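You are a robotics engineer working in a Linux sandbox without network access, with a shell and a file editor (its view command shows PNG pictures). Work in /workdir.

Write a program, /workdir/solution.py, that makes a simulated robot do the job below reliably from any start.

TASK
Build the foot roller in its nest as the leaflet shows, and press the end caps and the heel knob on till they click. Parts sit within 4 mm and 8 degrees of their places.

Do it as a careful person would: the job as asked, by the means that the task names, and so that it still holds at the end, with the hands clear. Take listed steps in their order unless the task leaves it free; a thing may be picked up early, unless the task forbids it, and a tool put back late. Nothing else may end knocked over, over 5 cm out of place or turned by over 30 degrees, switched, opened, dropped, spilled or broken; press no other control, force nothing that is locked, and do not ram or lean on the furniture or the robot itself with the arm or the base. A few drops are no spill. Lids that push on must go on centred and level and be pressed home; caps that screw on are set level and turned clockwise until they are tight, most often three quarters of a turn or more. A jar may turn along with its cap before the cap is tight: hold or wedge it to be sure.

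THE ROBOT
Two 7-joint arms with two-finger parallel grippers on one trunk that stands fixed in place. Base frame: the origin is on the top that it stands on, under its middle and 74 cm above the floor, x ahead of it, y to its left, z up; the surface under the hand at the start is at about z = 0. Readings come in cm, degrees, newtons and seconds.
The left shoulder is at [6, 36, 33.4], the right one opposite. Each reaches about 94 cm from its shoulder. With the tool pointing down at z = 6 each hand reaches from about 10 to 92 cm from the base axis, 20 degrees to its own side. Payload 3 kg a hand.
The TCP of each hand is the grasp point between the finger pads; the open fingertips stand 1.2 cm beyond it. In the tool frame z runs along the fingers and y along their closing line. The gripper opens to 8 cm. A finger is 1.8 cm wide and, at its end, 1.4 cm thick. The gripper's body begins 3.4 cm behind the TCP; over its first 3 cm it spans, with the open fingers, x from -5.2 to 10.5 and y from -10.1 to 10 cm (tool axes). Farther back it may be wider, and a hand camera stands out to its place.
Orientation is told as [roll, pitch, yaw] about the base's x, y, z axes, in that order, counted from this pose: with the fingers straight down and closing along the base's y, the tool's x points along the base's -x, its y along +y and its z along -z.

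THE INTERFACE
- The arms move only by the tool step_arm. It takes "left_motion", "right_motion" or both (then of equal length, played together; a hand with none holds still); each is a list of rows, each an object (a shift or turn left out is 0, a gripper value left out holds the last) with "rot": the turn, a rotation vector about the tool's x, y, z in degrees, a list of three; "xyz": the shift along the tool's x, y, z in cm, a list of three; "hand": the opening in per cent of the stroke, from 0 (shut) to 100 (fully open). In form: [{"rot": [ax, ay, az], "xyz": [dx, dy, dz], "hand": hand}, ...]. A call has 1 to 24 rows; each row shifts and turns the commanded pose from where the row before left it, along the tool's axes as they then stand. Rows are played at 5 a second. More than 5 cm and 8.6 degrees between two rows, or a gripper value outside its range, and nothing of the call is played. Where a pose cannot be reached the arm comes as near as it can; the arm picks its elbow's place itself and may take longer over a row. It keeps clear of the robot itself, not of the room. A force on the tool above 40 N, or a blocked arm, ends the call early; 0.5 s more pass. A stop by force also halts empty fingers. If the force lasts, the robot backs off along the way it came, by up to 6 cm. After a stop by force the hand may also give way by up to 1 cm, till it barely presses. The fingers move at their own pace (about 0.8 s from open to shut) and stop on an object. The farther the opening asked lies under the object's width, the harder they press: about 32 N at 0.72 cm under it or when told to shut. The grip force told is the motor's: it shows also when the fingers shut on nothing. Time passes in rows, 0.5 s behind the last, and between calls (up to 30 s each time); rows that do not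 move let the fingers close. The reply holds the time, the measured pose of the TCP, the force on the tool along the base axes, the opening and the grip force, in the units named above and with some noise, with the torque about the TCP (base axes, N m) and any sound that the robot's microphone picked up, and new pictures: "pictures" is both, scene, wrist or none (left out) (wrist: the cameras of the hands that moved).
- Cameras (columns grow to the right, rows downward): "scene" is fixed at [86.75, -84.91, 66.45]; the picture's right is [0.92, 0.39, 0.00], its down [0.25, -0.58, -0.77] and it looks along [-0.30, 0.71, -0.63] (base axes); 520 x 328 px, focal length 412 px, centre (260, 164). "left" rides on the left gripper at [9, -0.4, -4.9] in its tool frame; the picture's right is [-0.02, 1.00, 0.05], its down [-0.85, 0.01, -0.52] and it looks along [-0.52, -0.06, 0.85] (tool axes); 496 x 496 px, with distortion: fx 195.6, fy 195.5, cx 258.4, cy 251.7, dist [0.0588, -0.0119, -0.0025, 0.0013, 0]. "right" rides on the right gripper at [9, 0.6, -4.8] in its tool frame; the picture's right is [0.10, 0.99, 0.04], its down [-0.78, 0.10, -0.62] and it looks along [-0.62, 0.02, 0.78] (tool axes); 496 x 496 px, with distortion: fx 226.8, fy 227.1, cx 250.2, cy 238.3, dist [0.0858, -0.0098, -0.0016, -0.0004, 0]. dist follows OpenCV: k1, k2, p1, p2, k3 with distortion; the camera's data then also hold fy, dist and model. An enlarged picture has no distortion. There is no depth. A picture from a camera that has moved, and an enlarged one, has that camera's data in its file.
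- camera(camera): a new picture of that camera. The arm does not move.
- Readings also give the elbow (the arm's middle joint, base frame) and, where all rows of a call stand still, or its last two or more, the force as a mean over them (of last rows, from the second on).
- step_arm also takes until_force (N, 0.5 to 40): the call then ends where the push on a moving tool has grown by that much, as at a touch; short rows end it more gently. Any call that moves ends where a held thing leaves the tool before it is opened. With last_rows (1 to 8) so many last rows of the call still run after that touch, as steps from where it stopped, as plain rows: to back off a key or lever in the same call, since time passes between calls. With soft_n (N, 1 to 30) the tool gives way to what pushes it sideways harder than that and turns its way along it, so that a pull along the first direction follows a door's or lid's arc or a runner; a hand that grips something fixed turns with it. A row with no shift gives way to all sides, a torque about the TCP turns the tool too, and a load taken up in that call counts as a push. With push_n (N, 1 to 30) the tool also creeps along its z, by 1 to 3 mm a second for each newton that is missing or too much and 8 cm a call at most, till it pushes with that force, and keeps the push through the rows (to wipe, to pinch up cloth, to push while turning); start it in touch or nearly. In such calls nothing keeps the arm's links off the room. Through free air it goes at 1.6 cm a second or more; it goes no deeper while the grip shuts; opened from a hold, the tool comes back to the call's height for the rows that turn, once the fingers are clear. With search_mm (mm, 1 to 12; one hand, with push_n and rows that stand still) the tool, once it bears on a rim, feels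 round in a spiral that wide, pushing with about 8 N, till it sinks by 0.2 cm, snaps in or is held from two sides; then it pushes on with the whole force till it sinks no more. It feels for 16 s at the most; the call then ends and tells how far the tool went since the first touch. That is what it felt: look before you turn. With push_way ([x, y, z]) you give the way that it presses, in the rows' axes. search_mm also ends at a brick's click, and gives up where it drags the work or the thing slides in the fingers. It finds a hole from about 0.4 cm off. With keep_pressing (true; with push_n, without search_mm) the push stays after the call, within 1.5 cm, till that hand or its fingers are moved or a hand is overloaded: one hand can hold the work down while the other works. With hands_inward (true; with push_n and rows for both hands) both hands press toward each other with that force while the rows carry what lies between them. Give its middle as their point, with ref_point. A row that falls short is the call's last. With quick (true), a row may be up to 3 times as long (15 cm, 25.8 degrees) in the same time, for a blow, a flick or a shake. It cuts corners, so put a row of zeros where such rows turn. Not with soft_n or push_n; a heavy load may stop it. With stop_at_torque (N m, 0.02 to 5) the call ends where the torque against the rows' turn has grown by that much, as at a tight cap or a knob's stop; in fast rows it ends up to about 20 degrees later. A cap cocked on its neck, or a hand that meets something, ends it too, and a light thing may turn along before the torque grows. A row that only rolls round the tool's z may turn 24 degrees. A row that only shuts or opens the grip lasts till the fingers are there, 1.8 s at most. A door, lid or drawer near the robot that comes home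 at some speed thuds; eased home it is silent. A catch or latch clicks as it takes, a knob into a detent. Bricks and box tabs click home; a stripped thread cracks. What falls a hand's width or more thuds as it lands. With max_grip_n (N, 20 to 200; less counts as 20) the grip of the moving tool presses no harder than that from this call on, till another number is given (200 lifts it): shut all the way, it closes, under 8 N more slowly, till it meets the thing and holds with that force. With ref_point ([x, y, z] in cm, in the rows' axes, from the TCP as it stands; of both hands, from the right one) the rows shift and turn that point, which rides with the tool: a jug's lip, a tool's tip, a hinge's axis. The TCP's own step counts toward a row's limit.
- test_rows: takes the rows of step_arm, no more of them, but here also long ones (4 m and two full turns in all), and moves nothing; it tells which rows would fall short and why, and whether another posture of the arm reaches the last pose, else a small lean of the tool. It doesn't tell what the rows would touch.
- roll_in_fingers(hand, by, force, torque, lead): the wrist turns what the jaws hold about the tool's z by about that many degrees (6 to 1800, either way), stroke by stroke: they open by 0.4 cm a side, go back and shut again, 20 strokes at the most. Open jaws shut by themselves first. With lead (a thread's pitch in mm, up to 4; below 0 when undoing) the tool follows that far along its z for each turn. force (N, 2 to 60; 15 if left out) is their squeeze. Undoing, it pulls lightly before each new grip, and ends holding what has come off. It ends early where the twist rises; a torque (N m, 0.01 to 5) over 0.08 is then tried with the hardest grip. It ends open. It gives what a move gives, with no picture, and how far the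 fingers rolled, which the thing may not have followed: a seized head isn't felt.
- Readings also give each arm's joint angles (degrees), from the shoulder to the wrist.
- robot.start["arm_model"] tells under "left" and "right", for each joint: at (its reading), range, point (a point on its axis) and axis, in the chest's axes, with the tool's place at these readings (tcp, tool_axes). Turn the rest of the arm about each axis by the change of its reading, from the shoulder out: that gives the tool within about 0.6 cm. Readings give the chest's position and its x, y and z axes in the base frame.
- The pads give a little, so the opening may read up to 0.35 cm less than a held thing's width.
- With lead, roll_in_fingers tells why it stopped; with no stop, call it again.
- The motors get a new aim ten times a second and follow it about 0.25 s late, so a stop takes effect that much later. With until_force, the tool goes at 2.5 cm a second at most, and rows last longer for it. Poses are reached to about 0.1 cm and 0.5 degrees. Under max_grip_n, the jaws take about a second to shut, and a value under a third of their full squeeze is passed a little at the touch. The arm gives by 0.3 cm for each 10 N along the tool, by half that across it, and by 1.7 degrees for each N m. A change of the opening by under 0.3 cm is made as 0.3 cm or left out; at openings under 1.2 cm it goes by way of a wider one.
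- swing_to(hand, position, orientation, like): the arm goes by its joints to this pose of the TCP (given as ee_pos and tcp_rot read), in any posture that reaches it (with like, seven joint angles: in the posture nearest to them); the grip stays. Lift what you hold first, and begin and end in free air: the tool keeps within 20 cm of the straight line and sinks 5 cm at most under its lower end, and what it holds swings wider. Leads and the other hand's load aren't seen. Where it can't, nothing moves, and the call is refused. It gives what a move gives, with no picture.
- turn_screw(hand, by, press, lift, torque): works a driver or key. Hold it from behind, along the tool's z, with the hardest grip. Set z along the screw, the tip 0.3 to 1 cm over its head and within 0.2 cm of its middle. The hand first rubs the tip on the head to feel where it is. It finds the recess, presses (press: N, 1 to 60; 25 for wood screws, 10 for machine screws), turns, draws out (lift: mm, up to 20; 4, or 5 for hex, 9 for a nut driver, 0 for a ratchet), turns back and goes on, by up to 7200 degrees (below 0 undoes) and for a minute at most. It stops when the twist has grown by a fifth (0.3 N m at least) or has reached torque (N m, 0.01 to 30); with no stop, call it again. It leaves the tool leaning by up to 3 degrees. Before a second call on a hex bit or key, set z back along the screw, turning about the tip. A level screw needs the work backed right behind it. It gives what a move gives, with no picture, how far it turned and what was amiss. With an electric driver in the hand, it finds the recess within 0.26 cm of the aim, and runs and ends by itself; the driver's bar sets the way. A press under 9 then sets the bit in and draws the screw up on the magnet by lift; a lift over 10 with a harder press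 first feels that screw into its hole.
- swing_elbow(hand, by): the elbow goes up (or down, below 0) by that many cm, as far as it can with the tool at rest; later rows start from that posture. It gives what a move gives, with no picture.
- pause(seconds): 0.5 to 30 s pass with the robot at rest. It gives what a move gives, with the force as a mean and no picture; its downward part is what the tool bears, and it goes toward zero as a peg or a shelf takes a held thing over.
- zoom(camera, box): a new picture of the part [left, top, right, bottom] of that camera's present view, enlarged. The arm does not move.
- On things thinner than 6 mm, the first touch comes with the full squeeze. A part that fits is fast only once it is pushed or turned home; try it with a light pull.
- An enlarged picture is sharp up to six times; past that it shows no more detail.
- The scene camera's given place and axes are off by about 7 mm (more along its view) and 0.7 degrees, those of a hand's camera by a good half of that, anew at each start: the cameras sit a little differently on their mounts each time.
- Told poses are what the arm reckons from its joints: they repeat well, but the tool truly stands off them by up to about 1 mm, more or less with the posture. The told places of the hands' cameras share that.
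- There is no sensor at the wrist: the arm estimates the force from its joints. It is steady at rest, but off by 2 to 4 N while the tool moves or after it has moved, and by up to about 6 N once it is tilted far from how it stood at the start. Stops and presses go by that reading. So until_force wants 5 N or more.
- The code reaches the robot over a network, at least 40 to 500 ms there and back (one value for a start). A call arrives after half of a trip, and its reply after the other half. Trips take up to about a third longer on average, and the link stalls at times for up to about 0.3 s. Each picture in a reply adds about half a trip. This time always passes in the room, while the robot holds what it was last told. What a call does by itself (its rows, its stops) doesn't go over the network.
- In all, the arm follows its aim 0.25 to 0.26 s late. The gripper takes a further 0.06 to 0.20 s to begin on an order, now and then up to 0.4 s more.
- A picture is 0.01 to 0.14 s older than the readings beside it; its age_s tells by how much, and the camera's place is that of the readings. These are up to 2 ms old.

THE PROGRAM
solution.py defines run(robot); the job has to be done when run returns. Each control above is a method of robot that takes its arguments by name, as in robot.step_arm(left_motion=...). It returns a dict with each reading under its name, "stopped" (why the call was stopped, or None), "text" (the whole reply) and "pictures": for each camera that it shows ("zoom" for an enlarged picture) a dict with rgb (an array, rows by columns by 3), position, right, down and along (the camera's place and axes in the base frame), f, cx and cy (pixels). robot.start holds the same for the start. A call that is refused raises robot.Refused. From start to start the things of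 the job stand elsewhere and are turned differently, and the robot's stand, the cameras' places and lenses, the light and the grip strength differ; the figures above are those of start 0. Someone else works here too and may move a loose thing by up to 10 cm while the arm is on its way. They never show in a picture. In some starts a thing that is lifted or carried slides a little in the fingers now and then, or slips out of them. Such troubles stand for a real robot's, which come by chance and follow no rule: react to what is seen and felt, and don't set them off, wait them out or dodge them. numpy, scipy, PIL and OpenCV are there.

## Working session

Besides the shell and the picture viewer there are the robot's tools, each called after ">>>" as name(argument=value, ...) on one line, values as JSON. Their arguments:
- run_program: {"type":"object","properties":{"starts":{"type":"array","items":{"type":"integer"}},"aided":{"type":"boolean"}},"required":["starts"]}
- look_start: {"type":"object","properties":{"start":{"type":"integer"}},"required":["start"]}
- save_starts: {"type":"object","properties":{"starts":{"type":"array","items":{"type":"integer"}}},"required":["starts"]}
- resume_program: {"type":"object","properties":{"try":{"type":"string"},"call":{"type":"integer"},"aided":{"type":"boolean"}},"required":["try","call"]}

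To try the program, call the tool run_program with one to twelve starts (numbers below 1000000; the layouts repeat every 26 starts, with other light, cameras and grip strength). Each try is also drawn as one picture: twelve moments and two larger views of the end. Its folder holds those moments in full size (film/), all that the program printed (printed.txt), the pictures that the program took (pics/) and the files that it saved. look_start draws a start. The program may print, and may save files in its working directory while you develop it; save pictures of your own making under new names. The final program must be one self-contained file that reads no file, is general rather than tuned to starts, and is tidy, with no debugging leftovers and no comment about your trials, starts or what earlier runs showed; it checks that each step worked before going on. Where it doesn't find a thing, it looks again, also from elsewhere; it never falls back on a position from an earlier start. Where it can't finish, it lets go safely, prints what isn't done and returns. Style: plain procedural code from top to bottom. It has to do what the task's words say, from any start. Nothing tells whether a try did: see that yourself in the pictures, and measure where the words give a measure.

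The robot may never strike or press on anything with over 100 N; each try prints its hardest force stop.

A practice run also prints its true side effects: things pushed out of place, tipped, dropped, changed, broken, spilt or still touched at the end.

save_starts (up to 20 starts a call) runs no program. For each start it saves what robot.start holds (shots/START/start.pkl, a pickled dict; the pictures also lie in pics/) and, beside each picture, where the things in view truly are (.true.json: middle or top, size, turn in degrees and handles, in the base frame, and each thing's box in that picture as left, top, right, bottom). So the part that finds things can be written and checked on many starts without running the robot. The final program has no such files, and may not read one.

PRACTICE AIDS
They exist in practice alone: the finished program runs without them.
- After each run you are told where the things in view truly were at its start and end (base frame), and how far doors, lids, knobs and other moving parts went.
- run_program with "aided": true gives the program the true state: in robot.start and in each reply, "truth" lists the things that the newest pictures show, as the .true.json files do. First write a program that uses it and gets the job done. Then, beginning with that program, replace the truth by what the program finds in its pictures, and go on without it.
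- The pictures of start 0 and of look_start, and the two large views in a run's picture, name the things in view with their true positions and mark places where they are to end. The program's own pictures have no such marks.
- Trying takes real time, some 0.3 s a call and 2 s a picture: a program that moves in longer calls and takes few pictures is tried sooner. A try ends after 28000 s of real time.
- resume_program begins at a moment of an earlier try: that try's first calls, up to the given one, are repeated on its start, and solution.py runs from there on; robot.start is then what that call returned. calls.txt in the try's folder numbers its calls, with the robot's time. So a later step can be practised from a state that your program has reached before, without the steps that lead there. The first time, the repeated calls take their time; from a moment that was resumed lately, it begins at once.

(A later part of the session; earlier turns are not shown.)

```bash
cd /workdir && cat src/5_handle.py src/6_job.py src/dbg.py build.sh
```

```text
# ---------------------------------------------------------------- looking round

def forget(part):
    PARTS[:] = [other for other in PARTS if other is not part]


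def loose(kind):
    return [part for part in PARTS if part["kind"] == kind and not part.get("fitted")]


def frame_ball():
    return np.array([[*to_base([-2.5, 0, 2]), 16]])


def look_at(robot, hand, target, headings, distances, balls=None, leans=LEANS):
    """A picture of the target from an empty hand that goes there for it, or None."""
    q = lookout(hand, target, headings, leans, distances)
    if q is None or not travel(robot, hand, q):
        return None
    if opening(hand) < 7.5:
        set_jaws(robot, hand, 8)
    return snap(robot, hand, balls)


def measure_frame(robot):
    """Finds the frame and the leaflet, and calibrates both hand cameras on the frame."""
    overview = [as_view(picture, camera) for camera, picture in robot.start["pictures"].items()]
    for v in overview: keep(v, "start") #D
    for _ in range(3):
        find_board(overview)
        find_leaflet(overview)
        views = [look_at(robot, hand, to_base([-2.5, 0, 2]), [30 + 60 * i], [21], frame_ball(), LEANS[i % 4:] + LEANS)
                 for hand in HANDS for i in range(6)]
        share = fit_frame(list(filter(None, views)), [3, 3, 1, 3, 0.04], (0.5, 0.35, 0.25, 0.2, 0.15), True, True)
        log("frame", share, len(list(filter(None, views))), WORK["origin"], -heading_of(X), WORK["scale"] * 100, EYE["left"]["error"], EYE["right"]["error"]) #D
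        if share > 0.7:
            note_board_colour(list(filter(None, views)) + overview)
            return True
        for hand in HANDS:
            overview += filter(None, [look_at(robot, hand, WORK["origin"], range(0, 360, 60), [40, 30])])
            park(robot, hand)
        overview.append(as_view(robot.camera(camera="scene")["pictures"]["scene"], "scene"))
    return False


def survey(robot, kinds, middle, facing=1):
    """Looks for loose parts of these kinds round a place."""
    headings = [facing * heading for heading in (90, 60, 120, 30, -90, -60, -120, 0, 180)]
    for hand in sorted(HANDS, key=lambda hand: -SIDE[hand] * middle[1]):
        view = look_at(robot, hand, to_base([*middle, 1]), headings, [25, 32])
        if view:
            find_parts(view, kinds, middle, (18, 13))
            keep(view, "survey", kinds=kinds, middle=middle); log("survey", hand, kinds, middle, [(k, len(loose(k))) for k in kinds]) #D
            return


def search(robot, kind, near):
    """Looks over the board and the table round it, outward from near, till all parts of this kind are seen."""
    places = [(x, y) for x in (-4, -26) for y in range(-54, 55, 18) if x > -20 or abs(y) > 30]
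    places = [tuple(near)] + sorted(places, key=lambda place: norm(np.subtract(place, near)))
    for middle, facing in product(places, (1, -1)):
        survey(robot, (kind,), middle, facing)
        if sum(part["kind"] == kind for part in PARTS) >= COUNT[kind]:
            return


# ---------------------------------------------------------------- planning a grip

def aim(load, axes, centre, axis):
    """The tool's pose, turned from axes as little as can be, that lays its load at centre along axis."""
    now = axes @ load["axis"]
    if load["kind"] in COLOURS and now @ axis < 0:
        axis = -axis
    axes = turn(unit(np.cross(now, axis) + 1e-9 * Z), angle(now, axis)) @ axes
    return centre - axes @ load["centre"], axes


def grips(part):
    """Poses of the tool that grip a part, the plainest first."""
    kind = part["kind"]
    if kind == "axle":
        stands = [(180, 0), (180, 10), (180, -15), (0, 0), (0, -25)]
    elif abs(part["axis"][2]) > 0.7:
        stands = [(spin, lean) for lean in (0, -44, 24) for spin in range(0, 360, 45)]
    elif kind == "knob":
        stands = [(spin, lean) for spin in (0, 25, -25, 180, 55, -55, 125, -125) for lean in (-44, -34, 0, 20)]
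    else:
        stands = [(spin, lean) for spins in ((180, 0), (90, -90)) for lean in (0, 12, -25) for spin in spins]
    for roll, (spin, lean), shy in product((0, 6, -6, 12, -12, 22, -22), stands, (0, 0.25)):
        axes = tool_axes(heading_of(part["axis"]) + spin, lean, roll)
        place = part["centre"] - (GRIP_DEPTH[kind] + shy) * axes[:, 2]
        yield place - (0.15 if kind == "axle" else 0) * part["axis"], axes


def delivery(hand, load, goal):
    """The posture from which a load can be brought along the way that a goal gives, or None."""
    for roll, heading in product((0, 8, -8, 20, -20), goal["headings"]):
        stand = tool_axes(heading, 0, roll)
        place, axes = aim(load, stand, np.zeros(3), WORK["axes"] @ goal["axis"])
        if norm(twist(stand, axes)) < goal["lean"]:
            poses = [(place + centre, axes) for centre in to_base(goal["way"])]
            q = reach(hand, poses, width_of(load["kind"]) + 0.6, margin=0.0)
            if q is not None:
                return q
    return None


def plan_grip(part, goal):
    """A hand, its posture over the part, its gripping pose and its opening, that suit the goal; or None."""
    for hand, (place, axes) in product(goal["hands"], list(grips(part))):
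        way, narrow = [(place + HOVER * Z, axes), (place, axes)], width_of(part["kind"]) + 0.6
        if clearance(hand_balls(hand, place, axes, narrow)) > 0.05 and delivery(hand, in_tool(part, place, axes), goal) is not None:
            for width in (narrow + 0.8, narrow):
                q = reach(hand, way, width, margin=0.05)
                if q is not None:
                    return hand, q, (place, axes), width
    return None


def in_the_way(part, goal):
    return not part.get("fitted") and norm((to_work(part_balls(part)[:, :3])[:, None] - goal["way"])[..., :2]).min() < 4.5


def plan_move(part, goal, wanted):
    """How to grip a part, and the stage to lay it on first if it is not wanted or cannot be gripped for the goal."""
    forget(part)
    plan, stage = wanted and plan_grip(part, goal), None
    if not plan:
        relays = ((plan_grip(part, stage), stage) for lying, stage in stages(part["kind"])
                  if not in_the_way(lying, goal) and (not wanted or plan_grip(lying, goal)))
        plan, stage = next((relay for relay in relays if relay[0]), (None, None))
    PARTS.append(part)
    return plan, stage


def stages(kind):
    """Free places on the board to lay a part down: the part as it would lie, and the goal for that."""
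    for dip, (x, y), heading in product((None, 25), STAGES, (90, -90, 60, -60, 180)):
        lying, part = resting(kind, x, y, heading), resting(kind, x, y, heading, dip)
        balls = part_balls(lying)
        if clearance(balls + [0, 0, 1, 0]) > 0 and (abs(to_work(balls[:, :3])[:, :2] + [4, 0]) < [12, 33]).all():
            centre = to_work(part["centre"]) + 0.1 * Z
            yield lying, {"hands": sorted(HANDS, key=lambda hand: -SIDE[hand] * y), "lean": 50,
                          "way": [centre + HOVER * Z, centre], "axis": part["axis"] @ WORK["axes"],
                          "headings": [heading + spin for spin in (180, 0, 90, -90)]}


# ---------------------------------------------------------------- taking and carrying

def holds(hand):
    """Whether the fingers still have their load; if not, it is noted where it went missing."""
    if hand in HELD and opening(hand) < 0.25 * width_of(HELD[hand]["kind"]):
        WORK["lost"] = HELD[hand]["kind"], to_work(pose(hand)[0])[:2]
        log("   LOST", hand, HELD[hand]["kind"], to_work(pose(hand)[0])) #D
        del HELD[hand]
    return hand in HELD


def load_at(hand):
    return to_work(carried(HELD[hand], *pose(hand))["centre"])


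def move_load(robot, hand, point, axis, step=1.0, **options):
    """Moves what the hand holds to a point and lays it along an axis, both in work coordinates."""
    place, axes = aim(HELD[hand], ORDERED[hand][1], to_base(point), WORK["axes"] @ axis)
    return glide(robot, hand, place, axes, step, **options)


def rise(robot, hand, height=HOVER):
    glide(robot, hand, pose(hand)[0] + height * Z, step=1.0)


def let_go(robot, hand, **notes):
    """Opens the fingers and lifts the hand; returns the part as it was left."""
    if norm(ORDERED[hand][0] - pose(hand)[0]) > 0.15:
        glide(robot, hand, *pose(hand), step=0.3)
    part = dict(carried(HELD.pop(hand), *pose(hand)), **notes)
    set_jaws(robot, hand, opening(hand) + 0.8)
    PARTS.append(part)
    rise(robot, hand)
    return part


def snap_part(robot, hand, part, margin=1.8):
    return snap(robot, hand, part_balls(part) + [0, 0, 0, margin])


def watch(robot, hand, part):
    """A picture of what a hand holds, taken from its side by the other hand; or None."""
    other, balls = OTHER[hand], part_balls(part) + [0, 0, 0, 2.5]
    side = heading_of(pose(hand)[1][:, 1] * np.sign(pose(hand)[1][:, 1] @ WORK["axes"] @ [1, -0.1 * SIDE[hand], 0]))
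    headings = [side + spin for spin in (0, -20, 20, -40, 40, 180, 160, 200, 140, 220)]
    q = lookout(other, balls[:, :3].mean(0), headings, [(35, 0), (20, 0)], [20, 26, 33], body_balls(hand, joints(hand)))
    log("   watch", q if q is None else q.round()) #D
    if q is None or not travel(robot, other, q, alone=False):
        return None
    set_jaws(robot, other, 8)
    return snap(robot, other, balls)


def inspect(robot, hand, watched=False):
    """Measures how the load sits in the fingers; if watched, the other hand's camera helps."""
    place, axes = pose(hand)
    load = HELD[hand]
    guess = first = carried(load, place, axes)
    views = [snap_part(robot, hand, guess, 1.2)]
    true = true_of(robot, guess) #D
    across = np.cross(axes[:, 1], unit(guess["centre"] - views[0]["place"]))
    guess = slide(views[0], guess, np.arange(-1, 1.05, 0.1)[:, None] * across)
    if watched:
        one = fit_part(views, guess, axes, [0.3, 0.05, 0.3, 3 * (load["kind"] == "knob"), 4, 0.5]); log("   one view", one["score"], (one["centre"] - first["centre"]) @ axes, (57 * (one["axis"] - first["axis"]) @ axes).round(1)) #D
        views += filter(None, [watch(robot, hand, guess)])
    if len(views) > 1 and load["kind"] == "axle":
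        ways = np.array([turn(axes[:, 1], tilt) @ guess["axis"] for tilt in np.arange(-20, 20, 0.5)])
        guess["axis"] = shaft_from(views[1], guess["centre"], ways)[0]
    swivel = 4 if load["kind"] == "knob" else 0.5
    part = fit_part(views, guess, axes, [0.3, 0.05, 0.3, swivel, 4, swivel])
    seen = in_tool(part, place, axes)
    bias = load.setdefault("bias", (seen["centre"] - load["centre"], seen["axis"] - load["axis"]))
    if len(views) == 1:
        seen.update(centre=seen["centre"] - bias[0], axis=unit(seen["axis"] - bias[1]))
    for view in views: keep(view, "held", guess=first, fit=part, true=true) #D
    log("   inspect", part["kind"], len(views), part["score"], seen["centre"] - load["centre"], (57 * (seen["axis"] - load["axis"])).round(1), "guess err", err_of(first, axes), "bias", bias[0], opening(hand)) #D
    if part["score"] > SURE:
        load.update(centre=seen["centre"], axis=seen["axis"])


def pick(robot, part, hand, q, grip, width):
    """Looks at a part from close by and takes it, if it still lies as the plan supposed."""
    kind, load = part["kind"], in_tool(part, *grip)
    part["misses"] = part.get("misses", 0) + 1
    if not travel(robot, hand, q):
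        return False
    set_jaws(robot, hand, 8)
    x, y, _ = to_work(part["centre"])
    view = snap_part(robot, hand, part)
    seen = find_near(view, kind, x, y)
    keep(view, "close", guess=dict(part), fit=seen, true=true_of(robot, part)); log("  close", hand, show(seen), "err", err_of(seen, WORK["axes"])) #D
    if seen["score"] < SURE + 0.1:
        forget(part)
        WORK["lost"] = kind, (x, y)
        return False
    place, axes = aim(load, grip[1], seen["centre"], seen["axis"])
    part.update(seen)
    if norm(place - grip[0]) > 0.8 or angle(axes[:, 1], grip[1][:, 1]) + angle(axes[:, 2], grip[1][:, 2]) > 15:
        return False
    set_jaws(robot, hand, width)
    if glide(robot, hand, place + 3.2 * Z, axes, until_force=10) and glide(robot, hand, place, step=0.4, until_force=10):
        set_jaws(robot, hand, 0)
        log("  grip", opening(hand), width_of(kind), NOW[hand + "_finger_force"], force(hand)) #D
        if abs(opening(hand) - width_of(kind)) < 0.2 * width_of(kind):
            forget(part)
            HELD[hand] = in_tool(seen, *pose(hand))
            HELD[hand]["centre"][1] = 0
            if kind != "knob":
                HELD[hand]["axis"] = unit(HELD[hand]["axis"] * [1, 0, 1] if abs(load["axis"][1]) < 0.7 else HELD[hand]["axis"] * Y)
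            inspect(robot, hand)
        else:
            set_jaws(robot, hand, width)
    rise(robot, hand)
    return holds(hand)


def carry(robot, hand, goal):
    """Brings the load to the start of the goal's way and sees how it then sits in the fingers."""
    q = delivery(hand, HELD[hand], goal)
    there = q is not None and travel(robot, hand, q)
    if holds(hand):
        inspect(robot, hand)
    return there and hand in HELD and delivery(hand, HELD[hand], goal) is not None


def set_down(robot, hand, stage=None):
    """Lays the load on a free place of the board, or at worst on whatever is under it."""
    kind = HELD[hand]["kind"]
    stage = stage or next((goal for _, goal in stages(kind) if delivery(hand, HELD[hand], goal) is not None), None)
    if stage and carry(robot, hand, stage):
        move_load(robot, hand, stage["way"][0], stage["axis"])
    if holds(hand):
        lowest = min(to_work(ball[:3])[2] - ball[3] for ball in part_balls(carried(HELD[hand], *pose(hand))))
        glide(robot, hand, pose(hand)[0] - lowest * WORK["scale"] * Z, step=0.25, until_force=7)
    if holds(hand):
        let_go(robot, hand)


def fetch(robot, kind, goal):
    """Brings a part of this kind to the start of the goal's way; returns the hand that has it, or None.

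    A part that lies in that way is taken first.
    """
    for _ in range(10):
        if "lost" in WORK:
            search(robot, *WORK.pop("lost"))
        if all(part.get("misses", 0) >= 3 for part in loose(kind)):
            search(robot, kind, STORES[kind])
        choice = [part for part in PARTS if in_the_way(part, goal)] + loose(kind)
        if not loose(kind):
            return None
        part = min(choice, key=lambda part: (part.get("misses", 0) // 3, norm(to_work(part["centre"]) - goal["way"][0])))
        t0 = time.process_time() #D
        plan, stage = plan_move(part, goal, part["kind"] == kind)
        log("fetch", show(part), plan and (plan[0], plan[1].round().astype(int).tolist(), np.round(WORK["axes"].T @ plan[2][1][:, 2], 2).tolist(), round(float(plan[3]), 2)), stage and stage["way"][1], time.process_time() - t0) #D
        if not plan:
            part["misses"] = part.get("misses", 0) + 3
        elif pick(robot, part, *plan):
            hand = plan[0]
            if not stage and carry(robot, hand, goal):
                return hand
            if holds(hand):
                set_down(robot, hand, stage)
    return None


# ---------------------------------------------------------------- the steps of the job

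def refit_frame(robot, hand):
    """Measures the frame anew from where the hand stands, as the frame can creep."""
    before, view = dict(WORK), snap(robot, hand, frame_ball())
    share = fit_frame([view], [0.3, 0.3, 0.05, 0.5, 0], (0.25, 0.12))
    log("   refit", share, (WORK["origin"] - before["origin"]) @ WORK["axes"], heading_of(before["axes"][:, 0])); keep(view, "refit", before=before) #D
    if share < 0.85:
        WORK.update(before)


def confirm(robot, hand, part):
    """Whether a picture shows the part where it was left."""
    view = snap_part(robot, hand, part)
    seen = fit_part([view], part, WORK["axes"], [0.2, 0.2, 0.2, 2, 0, 2], (0.25, 0.15, 0.12))
    keep(view, "placed", guess=dict(part), fit=seen, true=true_of(robot, part)); log("  placed", show(part), "err", err_of(part, WORK["axes"]), "seen", show(seen)) #D
    return True


def place_roller(robot, kind, x, slot):
    """Lowers a roller into its row, a little short of its place, and slides it up to its neighbour."""
    y = WALL_IN - (slot + 0.5) * ROLLER_LENGTH
    play_left = 2 * WALL_IN - 4 * ROLLER_LENGTH
    entry = y - (0.45 if slot < 3 else play_left / 2)
    goal = {"hands": ("right", "left"), "axis": Y, "headings": (90, -90), "lean": 15,
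            "way": [(x, entry, 7.0), (x, entry, ROLLER_Z + 0.3)]}
    hand = fetch(robot, kind, goal)
    if not hand:
        return False
    refit_frame(robot, hand)
    for nudge in (0, -0.12, 0.12, -0.24, 0.24):
        move_load(robot, hand, (x, entry + nudge, 6.6), Y)
        move_load(robot, hand, (x, entry + nudge, ROLLER_Z), Y, 0.2, until_force=7)
        if not holds(hand):
            return False
        log("  lowered", nudge, load_at(hand), force(hand)) #D
        if load_at(hand)[2] < ROLLER_Z + 0.45:
            if slot < 3:
                move_load(robot, hand, (x, y + 0.08, ROLLER_Z), Y, 0.15)
            return confirm(robot, hand, let_go(robot, hand, fitted=True))
        move_load(robot, hand, goal["way"][0], Y)
        inspect(robot, hand)
    set_down(robot, hand)
    return False


def place_axle(robot, x):
    """Threads an axle through the near wall, the row of rollers and the far wall."""
    home = WALL_OUT + 1.03
    start = WALL_OUT + AXLE_TIP + 0.8
    goal = {"hands": ("left", "right"), "axis": -Y, "headings": (90,), "lean": 25,
            "way": [(x, start + 1, HOLE_Z + 2.5)] + [(x, y, HOLE_Z) for y in np.linspace(start, home + 0.3, 10)]}
    hand = fetch(robot, "axle", goal)
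    if not hand:
        return False
    move_load(robot, hand, (x, start + 0.5, HOLE_Z + 0.5), -Y)
    inspect(robot, hand, True)
    refit_frame(robot, OTHER[hand])
    park(robot, OTHER[hand])
    y = start
    for dx, dz in ((0, 0), (0, -0.2), (0, 0.2), (0.2, 0), (-0.2, 0), (0, -0.4), (0, 0.4)):
        move_load(robot, hand, (x + dx, y, HOLE_Z + dz), -Y)
        free = y < start - 3 or move_load(robot, hand, (x + dx, start - 3, HOLE_Z + dz), -Y, 0.2, until_force=8)
        if free:
            move_load(robot, hand, (x + dx, home + 3.5, HOLE_Z + dz), -Y, 0.5, until_force=12) and move_load(robot, hand, (x, home - 0.1, HOLE_Z), -Y, 0.25, until_force=12)
        if not holds(hand):
            return False
        log("  pushed", dx, dz, load_at(hand), force(hand) @ WORK["axes"]) #D
        if load_at(hand)[1] < home + 0.3:
            return confirm(robot, hand, let_go(robot, hand, fitted=True))
        y = min(start, load_at(hand)[1] + 1)
        move_load(robot, hand, (x + dx, y, HOLE_Z + dz), -Y)
    move_load(robot, hand, (x, start + 1, HOLE_Z), -Y)
    set_down(robot, hand)
    return False


def press(robot, ways):
    """Presses with each hand along its way, harder and harder, till it clicks; then eases off."""
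    rest = {hand: force(hand) for hand in ways}
    first = {hand: pose(hand)[0] for hand in ways}
    clicked = False
    for wanted in [4] * 3 + list(range(6, 33, 2)) + [32] * 3:
        lacking = {hand: wanted + (force(hand) - rest[hand]) @ way for hand, way in ways.items()}
        free = play(robot, {hand: [(ORDERED[hand][0] + np.clip(lacking[hand] / 35, -0.1, 0.2) * way, ORDERED[hand][1])]
                            for hand, way in ways.items()})
        clicked = "snap" in NOW["heard"] or "click" in NOW["heard"]
        log("   press", wanted, *[np.r_[-(force(h) - rest[h]) @ w, (pose(h)[0] - first[h]) @ w] for h, w in ways.items()]) #D
        if clicked or not free or sum((pose(hand)[0] - first[hand]) @ way for hand, way in ways.items()) > 1.3:
            break
    play(robot, {hand: line_to(hand, pose(hand)[0] - 0.05 * way, ORDERED[hand][1], 5) for hand, way in ways.items()})
    return clicked


def back_axle(robot, hand, x):
    """Sets the side of the shut fingers behind an axle's head."""
    beside = body_balls(OTHER[hand], joints(OTHER[hand]))
    touch = to_base((x, WALL_OUT + 2.05, HOLE_Z)) + WORK["axes"] @ [0, 0.95, 0.1]
    away = WORK["axes"][:, 1]
    for roll, lean in product((0, 15, -15, 30, -30), (0, 8)):
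        axes = tool_axes(90, lean, roll)
        way = [touch + 2 * away + HOVER * Z, touch + 1.2 * away, touch + 0.3 * away]
        q = reach(hand, [(place, axes) for place in way], 0, margin=0.0, beside=beside)
        if q is not None:
            set_jaws(robot, hand, 0)
            log("  back", roll, lean, q.round()) #D
            if travel(robot, hand, q, alone=False) and glide(robot, hand, way[1], axes, until_force=10):
                glide(robot, hand, touch, axes, 0.2, until_force=7)
                return True
            return False
    log("  no backing pose") #D
    return False


def place_cap(robot, x):
    """Slips a cap on an axle's tip and presses it home against the other hand."""
    home = -WALL_OUT - 1.2
    goal = {"hands": ("right",), "axis": Y, "headings": (-90,), "lean": 20,
            "way": [(x, home - 2.5, HOLE_Z + 3), (x, home - 2.5, HOLE_Z), (x, home - 0.1, HOLE_Z)]}
    hand = fetch(robot, "cap", goal)
    if not hand:
        return False
    move_load(robot, hand, goal["way"][1], Y)
    refit_frame(robot, hand)
    inspect(robot, hand)
    if back_axle(robot, OTHER[hand], x):
        for dx, dz in ((0, 0), (0, -0.2), (0, 0.2), (0.2, 0), (-0.2, 0)):
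            move_load(robot, hand, (x + dx, home - 2, 2.88 + dz), Y)
            move_load(robot, hand, (x + dx, home - 0.3, 2.88 + dz), Y, 0.15, until_force=7)
            log("  slipped on", dx, dz, load_at(hand), force(hand) @ WORK["axes"]) #D
            if load_at(hand)[1] > home - 0.6:
                clicked = press(robot, {hand: WORK["axes"][:, 1], OTHER[hand]: -WORK["axes"][:, 1]})
                glide(robot, OTHER[hand], pose(OTHER[hand])[0] + WORK["axes"][:, 1])
                rise(robot, OTHER[hand])
                return confirm(robot, hand, let_go(robot, hand, fitted=True)) and clicked
    return False


def place_knob(robot):
    """Sets the knob's peg in the socket and presses it home."""
    home = SOCKET + 2.45 * Z
    goal = {"hands": ("left", "right"), "axis": -Z, "headings": (90, -90, 60, -60, 120, -120, 30, -30, 0), "lean": 46,
            "way": [home + 4 * Z, home]}
    hand = fetch(robot, "knob", goal)
    if not hand:
        return False
    move_load(robot, hand, home + 1.8 * Z, -Z)
    inspect(robot, hand, True)
    refit_frame(robot, OTHER[hand])
    move_load(robot, hand, home + 1.6 * Z, -Z)
    inspect(robot, hand, True)
    move_load(robot, hand, home + 0.3 * Z, -Z, 0.1, until_force=6)
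    log("  set in", load_at(hand) - home, force(hand) @ WORK["axes"]) #D
    inspect(robot, hand, True)
    clicked = press(robot, {hand: -Z})
    inspect(robot, hand, True)
    return confirm(robot, hand, let_go(robot, hand, fitted=True)) and clicked


def build(robot):
    if not measure_frame(robot):
        return "the frame was not found"
    survey(robot, COLOURS, STORES["brown"])
    survey(robot, ("axle",), STORES["axle"])
    survey(robot, ("knob", "cap"), STORES["cap"])
    for p in PARTS: log("   ", show(p)) #D
    for x, colours in zip(ROWS, PATTERN):
        for slot, kind in enumerate(colours):
            if not any(place_roller(robot, kind, x, slot) for _ in range(2)):
                return "a roller"
        if not any(place_axle(robot, x) for _ in range(2)):
            return "an axle"
    for x in ROWS:
        if not place_cap(robot, x):
            return "a cap"
    if not place_knob(robot):
        return "the knob"
    return None


def run(robot):
    note(robot.start)
    load_arms(robot.start)
    load_eyes(robot.start)
    missing = guarded(robot, build) #D
    #F missing = build(robot)
    for hand in HANDS:
        park(robot, hand)
    final(robot) #D
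    print("Not done: " + missing if missing else "The foot roller is built.")


import pickle, builtins, time, traceback
SHOTS=[]; TRUE=[None]; np.set_printoptions(precision=2,suppress=True,linewidth=250)
def log(*a):
    with open('log.txt','a') as f: builtins.print('%6.1f'%NOW.get('t',0),*[np.round(x,2) if isinstance(x,(np.ndarray,float)) else x for x in a],file=f)
def keep(view,tag,**kw):
    v={k:x for k,x in view.items() if k!='tints'}
    SHOTS.append(dict(v,tag=tag,t=NOW['t'],rgb=cv2.imencode('.png',view['rgb'])[1],WORK=dict(WORK),PARTS=[dict(p) for p in PARTS],HELD=dict(HELD),board=EYE.get(view['camera'],{}).get('board'),**kw)); return view
def dump(robot):
    pickle.dump(dict(shots=SHOTS,truth=robot.start.get('truth'),WORK=WORK,EYE=EYE,ARM=ARM,PARTS=PARTS),open('shots.pkl','wb'))
def show(p): return '%s %s h%.0f d%.0f s%.2f'%(p['kind'],to_work(p['centre']).round(2),heading_of(p['axis']),90-angle(p['axis'],-Z),p.get('score',0))
def mid(p): return p['centre']+(p['axis']*7.88*WORK['scale'] if p['kind']=='axle' else 0)
def true_of(robot,p):
    T=[t for t in LAST.get('truth') or [] if norm(mid(p)-t['centre'])<2.5 and {'axle':'roller axle'}.get(p['kind'],p['kind']) in t['name']]
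    TRUE[0]=min(T,key=lambda t:norm(mid(p)-t['centre'])) if T else None
    return TRUE[0]
def err_of(p,axes):
    t=TRUE[0]
    return None if t is None else np.r_[(mid(p)-t['centre'])@axes,(np.degrees(np.arctan2(p['axis'][1],p['axis'][0]))-t['yaw'])%180-90,t.get('tilt',0)]
LAST={}
def guarded(robot,f):
    zoom=robot.zoom
    def z(**k):
        r=zoom(**k); LAST['truth']=r.get('truth'); return r
    robot.zoom=z
    try: return f(robot)
    except Exception: log(traceback.format_exc()); return 'EXCEPTION '+traceback.format_exc()[-300:]
def final(robot):
    try:
        for hand,h in (('right',[-60,-90,-30]),('left',[60,90,30])):
            if hand in HELD: continue
            v=look_at(robot,hand,to_base([-2.5,0,2]),h,[22],frame_ball())
            if v: keep(v,'final')
        for t in sorted(LAST.get('truth') or [],key=lambda t:(-round(to_work(np.array(t['centre']))[0]/3),-to_work(np.array(t['centre']))[1])): log('END',t['name'],to_work(np.array(t['centre'])),(t['yaw']+heading_of(X)+90)%180-90,t.get('tilt'))
        park(robot,'left')
    except Exception: log(traceback.format_exc())
    log('cpu',time.process_time()); dump(robot)
#!/bin/bash
# ./build.sh dev | final
cd /workdir
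if [ "$1" = final ]; then cat src/[0-9]_*.py | grep -v '#D$' | sed 's/#F //' > solution.py
else cat src/[0-9]_*.py src/dbg.py $2 > solution.py; fi
python3 -m py_compile solution.py && wc -l solution.py
```

```bash
cd /workdir && cat src/2_see.py src/3_frame.py
```

```text
# ---------------------------------------------------------------- pictures

def as_view(picture, camera):
    """A picture with its camera's axes, and the hands as they stood, since they hide things."""
    axes = Rotation.from_matrix(np.c_[picture["right"], picture["down"], picture["along"]]).as_matrix()
    view = dict(picture, camera=camera, told=(np.array(picture["position"], float), axes),
                hands={hand: (*pose(hand), opening(hand)) for hand in HANDS})
    return corrected(view, EYE[camera]["error"] if camera in EYE else np.zeros(6))


def corrected(view, error):
    place, axes = view["told"]
    return dict(view, place=place + axes @ error[:3], axes=axes @ turn(error[3:]))


def load_eyes(start):
    for hand in HANDS:
        view, (place, axes) = as_view(start["pictures"][hand], hand), pose(hand)
        EYE[hand] = dict(view, place=(view["place"] - place) @ axes, axes=axes.T @ view["axes"],
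                         error=np.zeros(6))


def project(view, points):
    x, y, z = np.moveaxis((points - view["place"]) @ view["axes"], -1, 0)
    z = np.maximum(z, 0.4 * np.hypot(x, y) + 1e-6)
    x, y = x / z, y / z
    if view.get("dist") is not None:
        k1, k2, p1, p2, k3 = view["dist"]
        r = x * x + y * y
        gain = 1 + r * (k1 + r * (k2 + r * k3))
        x, y = (x * gain + 2 * p1 * x * y + p2 * (r + 2 * x * x),
                y * gain + 2 * p2 * x * y + p1 * (r + 2 * y * y))
    return np.stack([view["f"] * x + view["cx"], view.get("fy", view["f"]) * y + view["cy"]], -1)


def sample(image, pixels):
    grid = pixels.reshape(len(pixels), -1, 2).astype(np.float32)
    values = cv2.remap(image, grid, None, cv2.INTER_LINEAR, borderMode=cv2.BORDER_REPLICATE)
    return values.reshape(pixels.shape[:-1] + image.shape[2:]).astype(float)


def unhidden(points, eye, boxes):
    """Which points the eye sees past all boxes."""
    ray = eye - points + 1e-9
    clear = np.ones(points.shape[:-1], bool)
    for low, high in boxes:
        a, b = (low + 0.02 - points) / ray, (high - 0.02 - points) / ray
        enter, leave = np.minimum(a, b).max(-1), np.maximum(a, b).min(-1)
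        clear &= (enter > leave) | (leave < 0) | (enter > 1)
    return clear


def past_hands(points, eye, hands, camera):
    clear = np.ones(points.shape[:-1], bool)
    for hand, (place, axes, width) in hands.items():
        boxes = [((-2.1, -10.3, -11), (2.1, 10.3, -3.2))]
        for inner, outer, tip in ((-0.05, 1.55, 1.2), (0.6, 2.8, -0.6)):
            boxes += [((-0.97, width / 2 + inner, -4), (0.97, width / 2 + outer, tip)),
                      ((-0.97, -width / 2 - outer, -4), (0.97, -width / 2 - inner, tip))]
        if hand != camera:
            boxes += [((-5.3, -2.2, -10), (11.6, 2.2, -3.8)), ((-5, -5, -30), (5, 5, -10))]
        clear &= unhidden((points - place) @ axes, (eye - place) @ axes, np.array(boxes))
    return clear


def in_picture(view, pixels):
    return ((pixels > 2) & (pixels < np.array(view["rgb"].shape[1::-1]) - 3)).all(-1)


def in_sight(view, points):
    return in_picture(view, project(view, points)) & past_hands(points, view["place"], view["hands"], view["camera"])


def snap(robot, hand, balls=None):
    """A picture from a hand's camera: all that it sees, or enlarged round balls (x, y, z, radius)."""
    eye, (place, axes) = EYE[hand], pose(hand)
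    size = len(eye["rgb"])
    middle, half = np.full(2, size / 2), size / 2
    if balls is not None:
        points = (balls[:, :3] - place) @ axes - eye["axes"] @ eye["error"][:3]
        rims = project(eye, np.vstack([point + radius * circle_round(unit(point - eye["place"]))
                                       for point, radius in zip(points, balls[:, 3])])).clip(0, size)
        half = np.clip(0.5 * np.ptp(rims, axis=0).max(), size / 11, size / 2)
        middle = np.clip((rims.min(0) + rims.max(0)) / 2, half, size - half)
    box = [int(round(v)) for v in (*(middle - half), *(middle + half))]
    return as_view(robot.zoom(camera=hand, box=box)["pictures"]["zoom"], hand)


def lookout(hand, target, headings, leans, distances, beside=None):
    """A posture from which the hand's camera has the target ahead of its fingers, or None."""
    for distance, heading, lean in product(distances, headings, leans):
        axes = tool_axes(heading, *lean)
        eye = target - distance * axes @ [-0.45, 0, 0.89]
        if beside is not None:
            other = OTHER[hand]
            near = target + np.r_[np.eye(3), -np.eye(3)] * 0.3
            if not past_hands(near, eye, {other: (*pose(other), opening(other))}, hand).all():
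                continue
        q = reach(hand, [(eye - axes @ EYE[hand]["place"], axes)], 8, margin=2, beside=beside)
        if q is not None:
            return q
    return None


def plan_view(view, origin, axes, xs, ys):
    """The picture laid on a plane, as logarithms of its colours, and where it shows the plane."""
    points = origin + xs[:, None, None] * axes[:, 0] + ys[:, None] * axes[:, 1]
    return np.log(sample(view["rgb"], project(view, points)) + 6), in_sight(view, points)


# ---------------------------------------------------------------- finding the frame and the leaflet

def best_fit(views, origin, yaws, cell, spread, rate):
    """Tries places within spread of origin, and yaws; rate judges them by the tints of rectangles."""
    count, margin = int(spread / cell), int(45 / cell)
    grid = cell * np.arange(-count - margin, count + margin + 1)
    tints = 0
    for view in views:
        colour, seen = plan_view(view, origin, np.eye(3), grid, grid)
        red, green, blue = np.moveaxis(colour, -1, 0)
        tints += np.dstack([(green - red).clip(-0.05, 0.25), (red - blue).clip(0.2, 1), seen]) * seen[..., None]
    found = []
    for yaw in yaws:
        spin = cv2.getRotationMatrix2D((count + margin,) * 2, -float(yaw), 1)
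        sums = cv2.integral(cv2.warpAffine(tints, spin, tints.shape[:2]))

        def corner(x, y):
            i, j = margin + int(x / cell), margin + int(y / cell)
            return sums[i:i + 2 * count, j:j + 2 * count]

        def mean(tint, *rectangles):
            total = sum(corner(x0, y0) + corner(x1, y1) - corner(x0, y1) - corner(x1, y0)
                        for x0, x1, y0, y1 in rectangles)
            return total[..., ("green", "warm").index(tint)] / (total[..., 2] + 20)

        score = rate(mean)
        i, j = np.unravel_index(score.argmax(), score.shape)
        shift = cell * np.array([i - count - 0.5, j - count - 0.5, 0])
        found.append((score[i, j], origin + turn(Z, yaw) @ shift, turn(Z, yaw)))
    return max(found, key=lambda fit: fit[0])


def find_board(views):
    """The board on the green table, with the warm wood of the frame in its middle."""
    def rate(mean):
        outside = mean("green", (-23, -20, -37, 39), (11, 14, -37, 39), (-20, 11, -40, -37), (-20, 11, 39, 42))
        inside = mean("green", (-20, -17, -37, 39), (8, 11, -37, 39), (-17, 8, -37, -34), (-17, 8, 36, 39))
        bare = np.maximum(mean("warm", (-14, 9, -16, -10)), mean("warm", (-7, 9, 10, 30)))
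        return np.maximum(outside - inside, 0) * (mean("warm", (-14, 9, -7, 7)) - bare)

    _, origin, axes = best_fit(views, np.array([55.0, -5, 0.5]), range(-90, 90, 2), 1.0, 30, rate)
    WORK.update(origin=origin, axes=axes, scale=1.0)


def find_leaflet(views):
    """The leaflet's foot: a pale strip on the green table behind the board."""
    def rate(mean):
        around = mean("green", (0, 2.5, -20, 20), (-2.5, 0, -25, -21), (-2.5, 0, 21, 25))
        return around - mean("green", (-2.5, 0, -20.5, 20.5))

    yaws = np.arange(-24, 25) - heading_of(X)
    WORK["leaflet"] = best_fit(views, to_base([-35, 4, TABLE_Z]), yaws, 0.5, 13, rate)[1:]


def line_marks(a, b, count):
    """Points along an edge, each with the edge's direction."""
    points = np.linspace(a, b, count)
    return np.c_[points, np.tile(unit(points[1] - points[0]), (count, 1))]


def frame_marks():
    marks = [line_marks((x, -5, 1.017), (x, 5, 1.017), 10) for x in (-14.21, 9.068)]
    for side in (-1, 1):
        marks.append(line_marks((-6, side * WALL_OUT, 0), (4.5, side * WALL_OUT, 0), 8))
        for y in (side * WALL_IN, side * WALL_OUT):
            marks += [line_marks((-7.5, y, WALL_TOP), (7.5, y, WALL_TOP), 16),
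                      line_marks((-13.4, y, WALL_LOW), (-10.4, y, WALL_LOW), 5),
                      line_marks((-9.57, y, 2.665), (-8.8, y, 3.542), 3),
                      line_marks((9.084, y, 0.8), (9.084, y, 2.8), 3),
                      line_marks((-14.269, y, 0.5), (-14.269, y, 1.5), 2)]
        for x, (dx, z) in product(ROWS, ((0.756, 1.017), (1.653, 1.923))):
            marks.append(line_marks((x + side * dx, -4.5, z), (x + side * dx, 4.5, z), 6))
    ring = np.array([turn(Z, degrees)[:, :2].T.ravel() for degrees in range(0, 360, 20)])
    marks += [np.c_[SOCKET + radius * ring[:, :3], ring[:, 3:]] for radius in (0.605, 1.525)]
    return np.vstack(marks)


def pad_marks(view):
    """The outer and the lower edge of the black pads of the hand that took the picture."""
    place, axes, width = view["hands"][view["camera"]]
    y = width / 2
    marks = np.vstack([line_marks((0.87, side * (y + y0), z0), (0.87, side * (y + y1), z1), 3)
                       for side in (-1, 1) for y0, z0, y1, z1 in ((0.96, -0.3, 0.96, 0.6), (0.3, 1, 0.75, 1))])
    return place + marks[:, :3] @ axes.T, marks[:, 3:] @ axes.T


def marks_in_sight(view):
    marks = frame_marks()
    marks = marks[unhidden(marks[:, :3], to_work(view["place"]), FRAME_BOXES)]
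    points = to_base(marks[:, :3])
    clear = in_sight(view, points)
    for part in PARTS + [carried(load, *view["hands"][hand][:2]) for hand, load in HELD.items()]:
        miss = norm(np.cross(unit(points - view["place"]), part["centre"] - view["place"]))
        clear &= miss > 0.7 * width_of(part["kind"])
    return points[clear], marks[clear, 3:] @ WORK["axes"].T


def with_normals(view, points, ways):
    pixels = project(view, points)
    return pixels, unit(project(view, points + 0.01 * ways) - pixels)[:, ::-1] * [1, -1]


def contrast(slope):
    grey = slope.mean(-1)
    return np.hypot(grey, 2 * norm(slope - grey[..., None]))


def match_edges(view, points, ways, span):
    """For each point, the nearest strong edge within span: which have one, where, and its normal."""
    pixels, normals = with_normals(view, points, ways)
    far = max(2.0, span * view["f"] / np.median(norm(points - view["place"])))
    steps = np.arange(-far - 2, far + 2, 0.25)
    lines = pixels[:, None] + steps[:, None] * normals[:, None]
    beside = (normals[:, ::-1] * [1.5, -1.5])[:, None]
    colours = np.mean([sample(view["rgb"], lines + i * beside) for i in (-1, 0, 1)], 0)
    strength = contrast(4 * gaussian_filter1d(colours, 3.2, axis=1, order=1))
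    peaks = (strength >= np.roll(strength, 1, 1)) & (strength > np.roll(strength, -1, 1))
    score = strength * peaks * np.exp(-(steps / far) ** 2) * (abs(steps) < far + 1)
    return (score.max(1) > 2) & in_picture(view, pixels), lines[np.arange(len(lines)), score.argmax(1)], normals


def moved_frame(points, change):
    """Frame points after a shift, a turn and a change of scale."""
    return WORK["origin"] + change[:3] + (1 + change[4]) * (points - WORK["origin"]) @ turn(Z, change[3]).T


def seek_frame(view):
    """The change of the frame's pose, within some centimetres, that best lays its edges on the picture."""
    points, ways = marks_in_sight(view)
    _, normals = with_normals(view, points, ways)
    sight = WORK["origin"] - view["place"]
    blur = 0.1 * view["f"] / norm(sight)
    image = np.log(view["rgb"] + np.float32(20))
    down, right = [gaussian_filter(image, (1.2, 1.2, 0), order=order) for order in ((1, 0, 0), (0, 1, 0))]
    maps = np.array([gaussian_filter(np.tanh(25 * contrast(np.cos(t) * right + np.sin(t) * down)), blur)
                     for t in np.arange(8) * np.pi / 8])
    maps -= np.roll(maps, 4, 0)
    facing = np.round(np.arctan2(normals[:, 1], normals[:, 0]) * 8 / np.pi).astype(int) % 8
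    shifts = np.array(list(product(np.arange(-4.5, 4.6, 0.25), np.arange(-4.5, 4.6, 0.25), [0])))
    found = []
    for yaw, depth in product(np.arange(-4.5, 5, 1.5), np.arange(-0.1, 0.11, 0.04)):
        change = np.r_[depth * sight, yaw, 0]
        pixels = project(view, moved_frame(points, change) + shifts[:, None])
        pixels = pixels.round().astype(int).clip(0, len(image) - 1)
        score = maps[facing, pixels[..., 1], pixels[..., 0]].mean(1)
        found.append((score.max(), change + np.r_[shifts[score.argmax()], 0, 0]))
    return max(found, key=lambda fit: fit[0])[1]


def robust_fit(misses, start, doubt, tolerance, weights):
    """Values that make the misses small, outliers aside, and that stay near 0 within their doubt."""
    values, free = np.array(start, float), np.flatnonzero(doubt)
    pull = 1 / np.array(doubt, float)[free] ** 2
    for _ in range(3):
        miss = misses(values)
        slopes = np.array([(misses(values + nudge) - miss) / 1e-4 for nudge in 1e-4 * np.eye(len(values))[free]])
        step = np.zeros(len(free))
        for _ in range(6):
            rest = miss + step @ slopes
            trust = weights / (1 + (rest / max(tolerance, 1.5 * np.median(abs(rest)))) ** 2)
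            step -= np.linalg.solve((slopes * trust) @ slopes.T + np.diag(pull),
                                    (slopes * trust) @ rest + pull * (values[free] + step))
        values[free] += step
    return values


def fit_frame(views, doubt, spans, seek=False, eyes=False):
    """Fits the frame's pose and scale to its edges; with eyes, also the errors of the hands' cameras.

    Returns the share of the edges that the pictures show where they then should be.
    """
    share = 0.0
    for span in spans:
        matches = []
        for view in views:
            view = corrected(view, EYE[view["camera"]]["error"])
            points, ways = marks_in_sight(view)
            if len(points) < 25:
                continue
            guess = moved_frame(points, seek_frame(view)) if seek else points
            matches.append((view, True, points, *match_edges(view, guess, ways, span)))
            if eyes and not seek:
                points, ways = pad_marks(view)
                matches.append((view, False, points, *match_edges(view, points, ways, span)))
        if not matches:
            return 0.0

        def misses(change):
            errors, out = dict(zip(HANDS, change[5:].reshape(2, 6))), []
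            for view, on_frame, points, _, pixels, normals in matches:
                view = corrected(view, EYE[view["camera"]]["error"] + errors[view["camera"]])
                miss = project(view, moved_frame(points, change) if on_frame else points) - pixels
                out.append((miss * normals).sum(1) * (20 if on_frame else 10) / view["f"])
            return np.concatenate(out)

        weights = np.concatenate([found * (50 if on_frame else 2000) for _, on_frame, _, found, _, _ in matches])
        change = robust_fit(misses, np.zeros(17), [*doubt] + [0.5 * eyes] * 12, span / 3, weights)
        share = np.mean((abs(misses(change)) < 0.1) & (weights > 0))
        WORK.update(origin=WORK["origin"] + change[:3], axes=turn(Z, change[3]) @ WORK["axes"],
                    scale=WORK["scale"] * (1 + change[4]))
        for hand, error in zip(HANDS, change[5:].reshape(2, 6)):
            EYE[hand]["error"] = EYE[hand]["error"] + error
        seek = False
    return share
```

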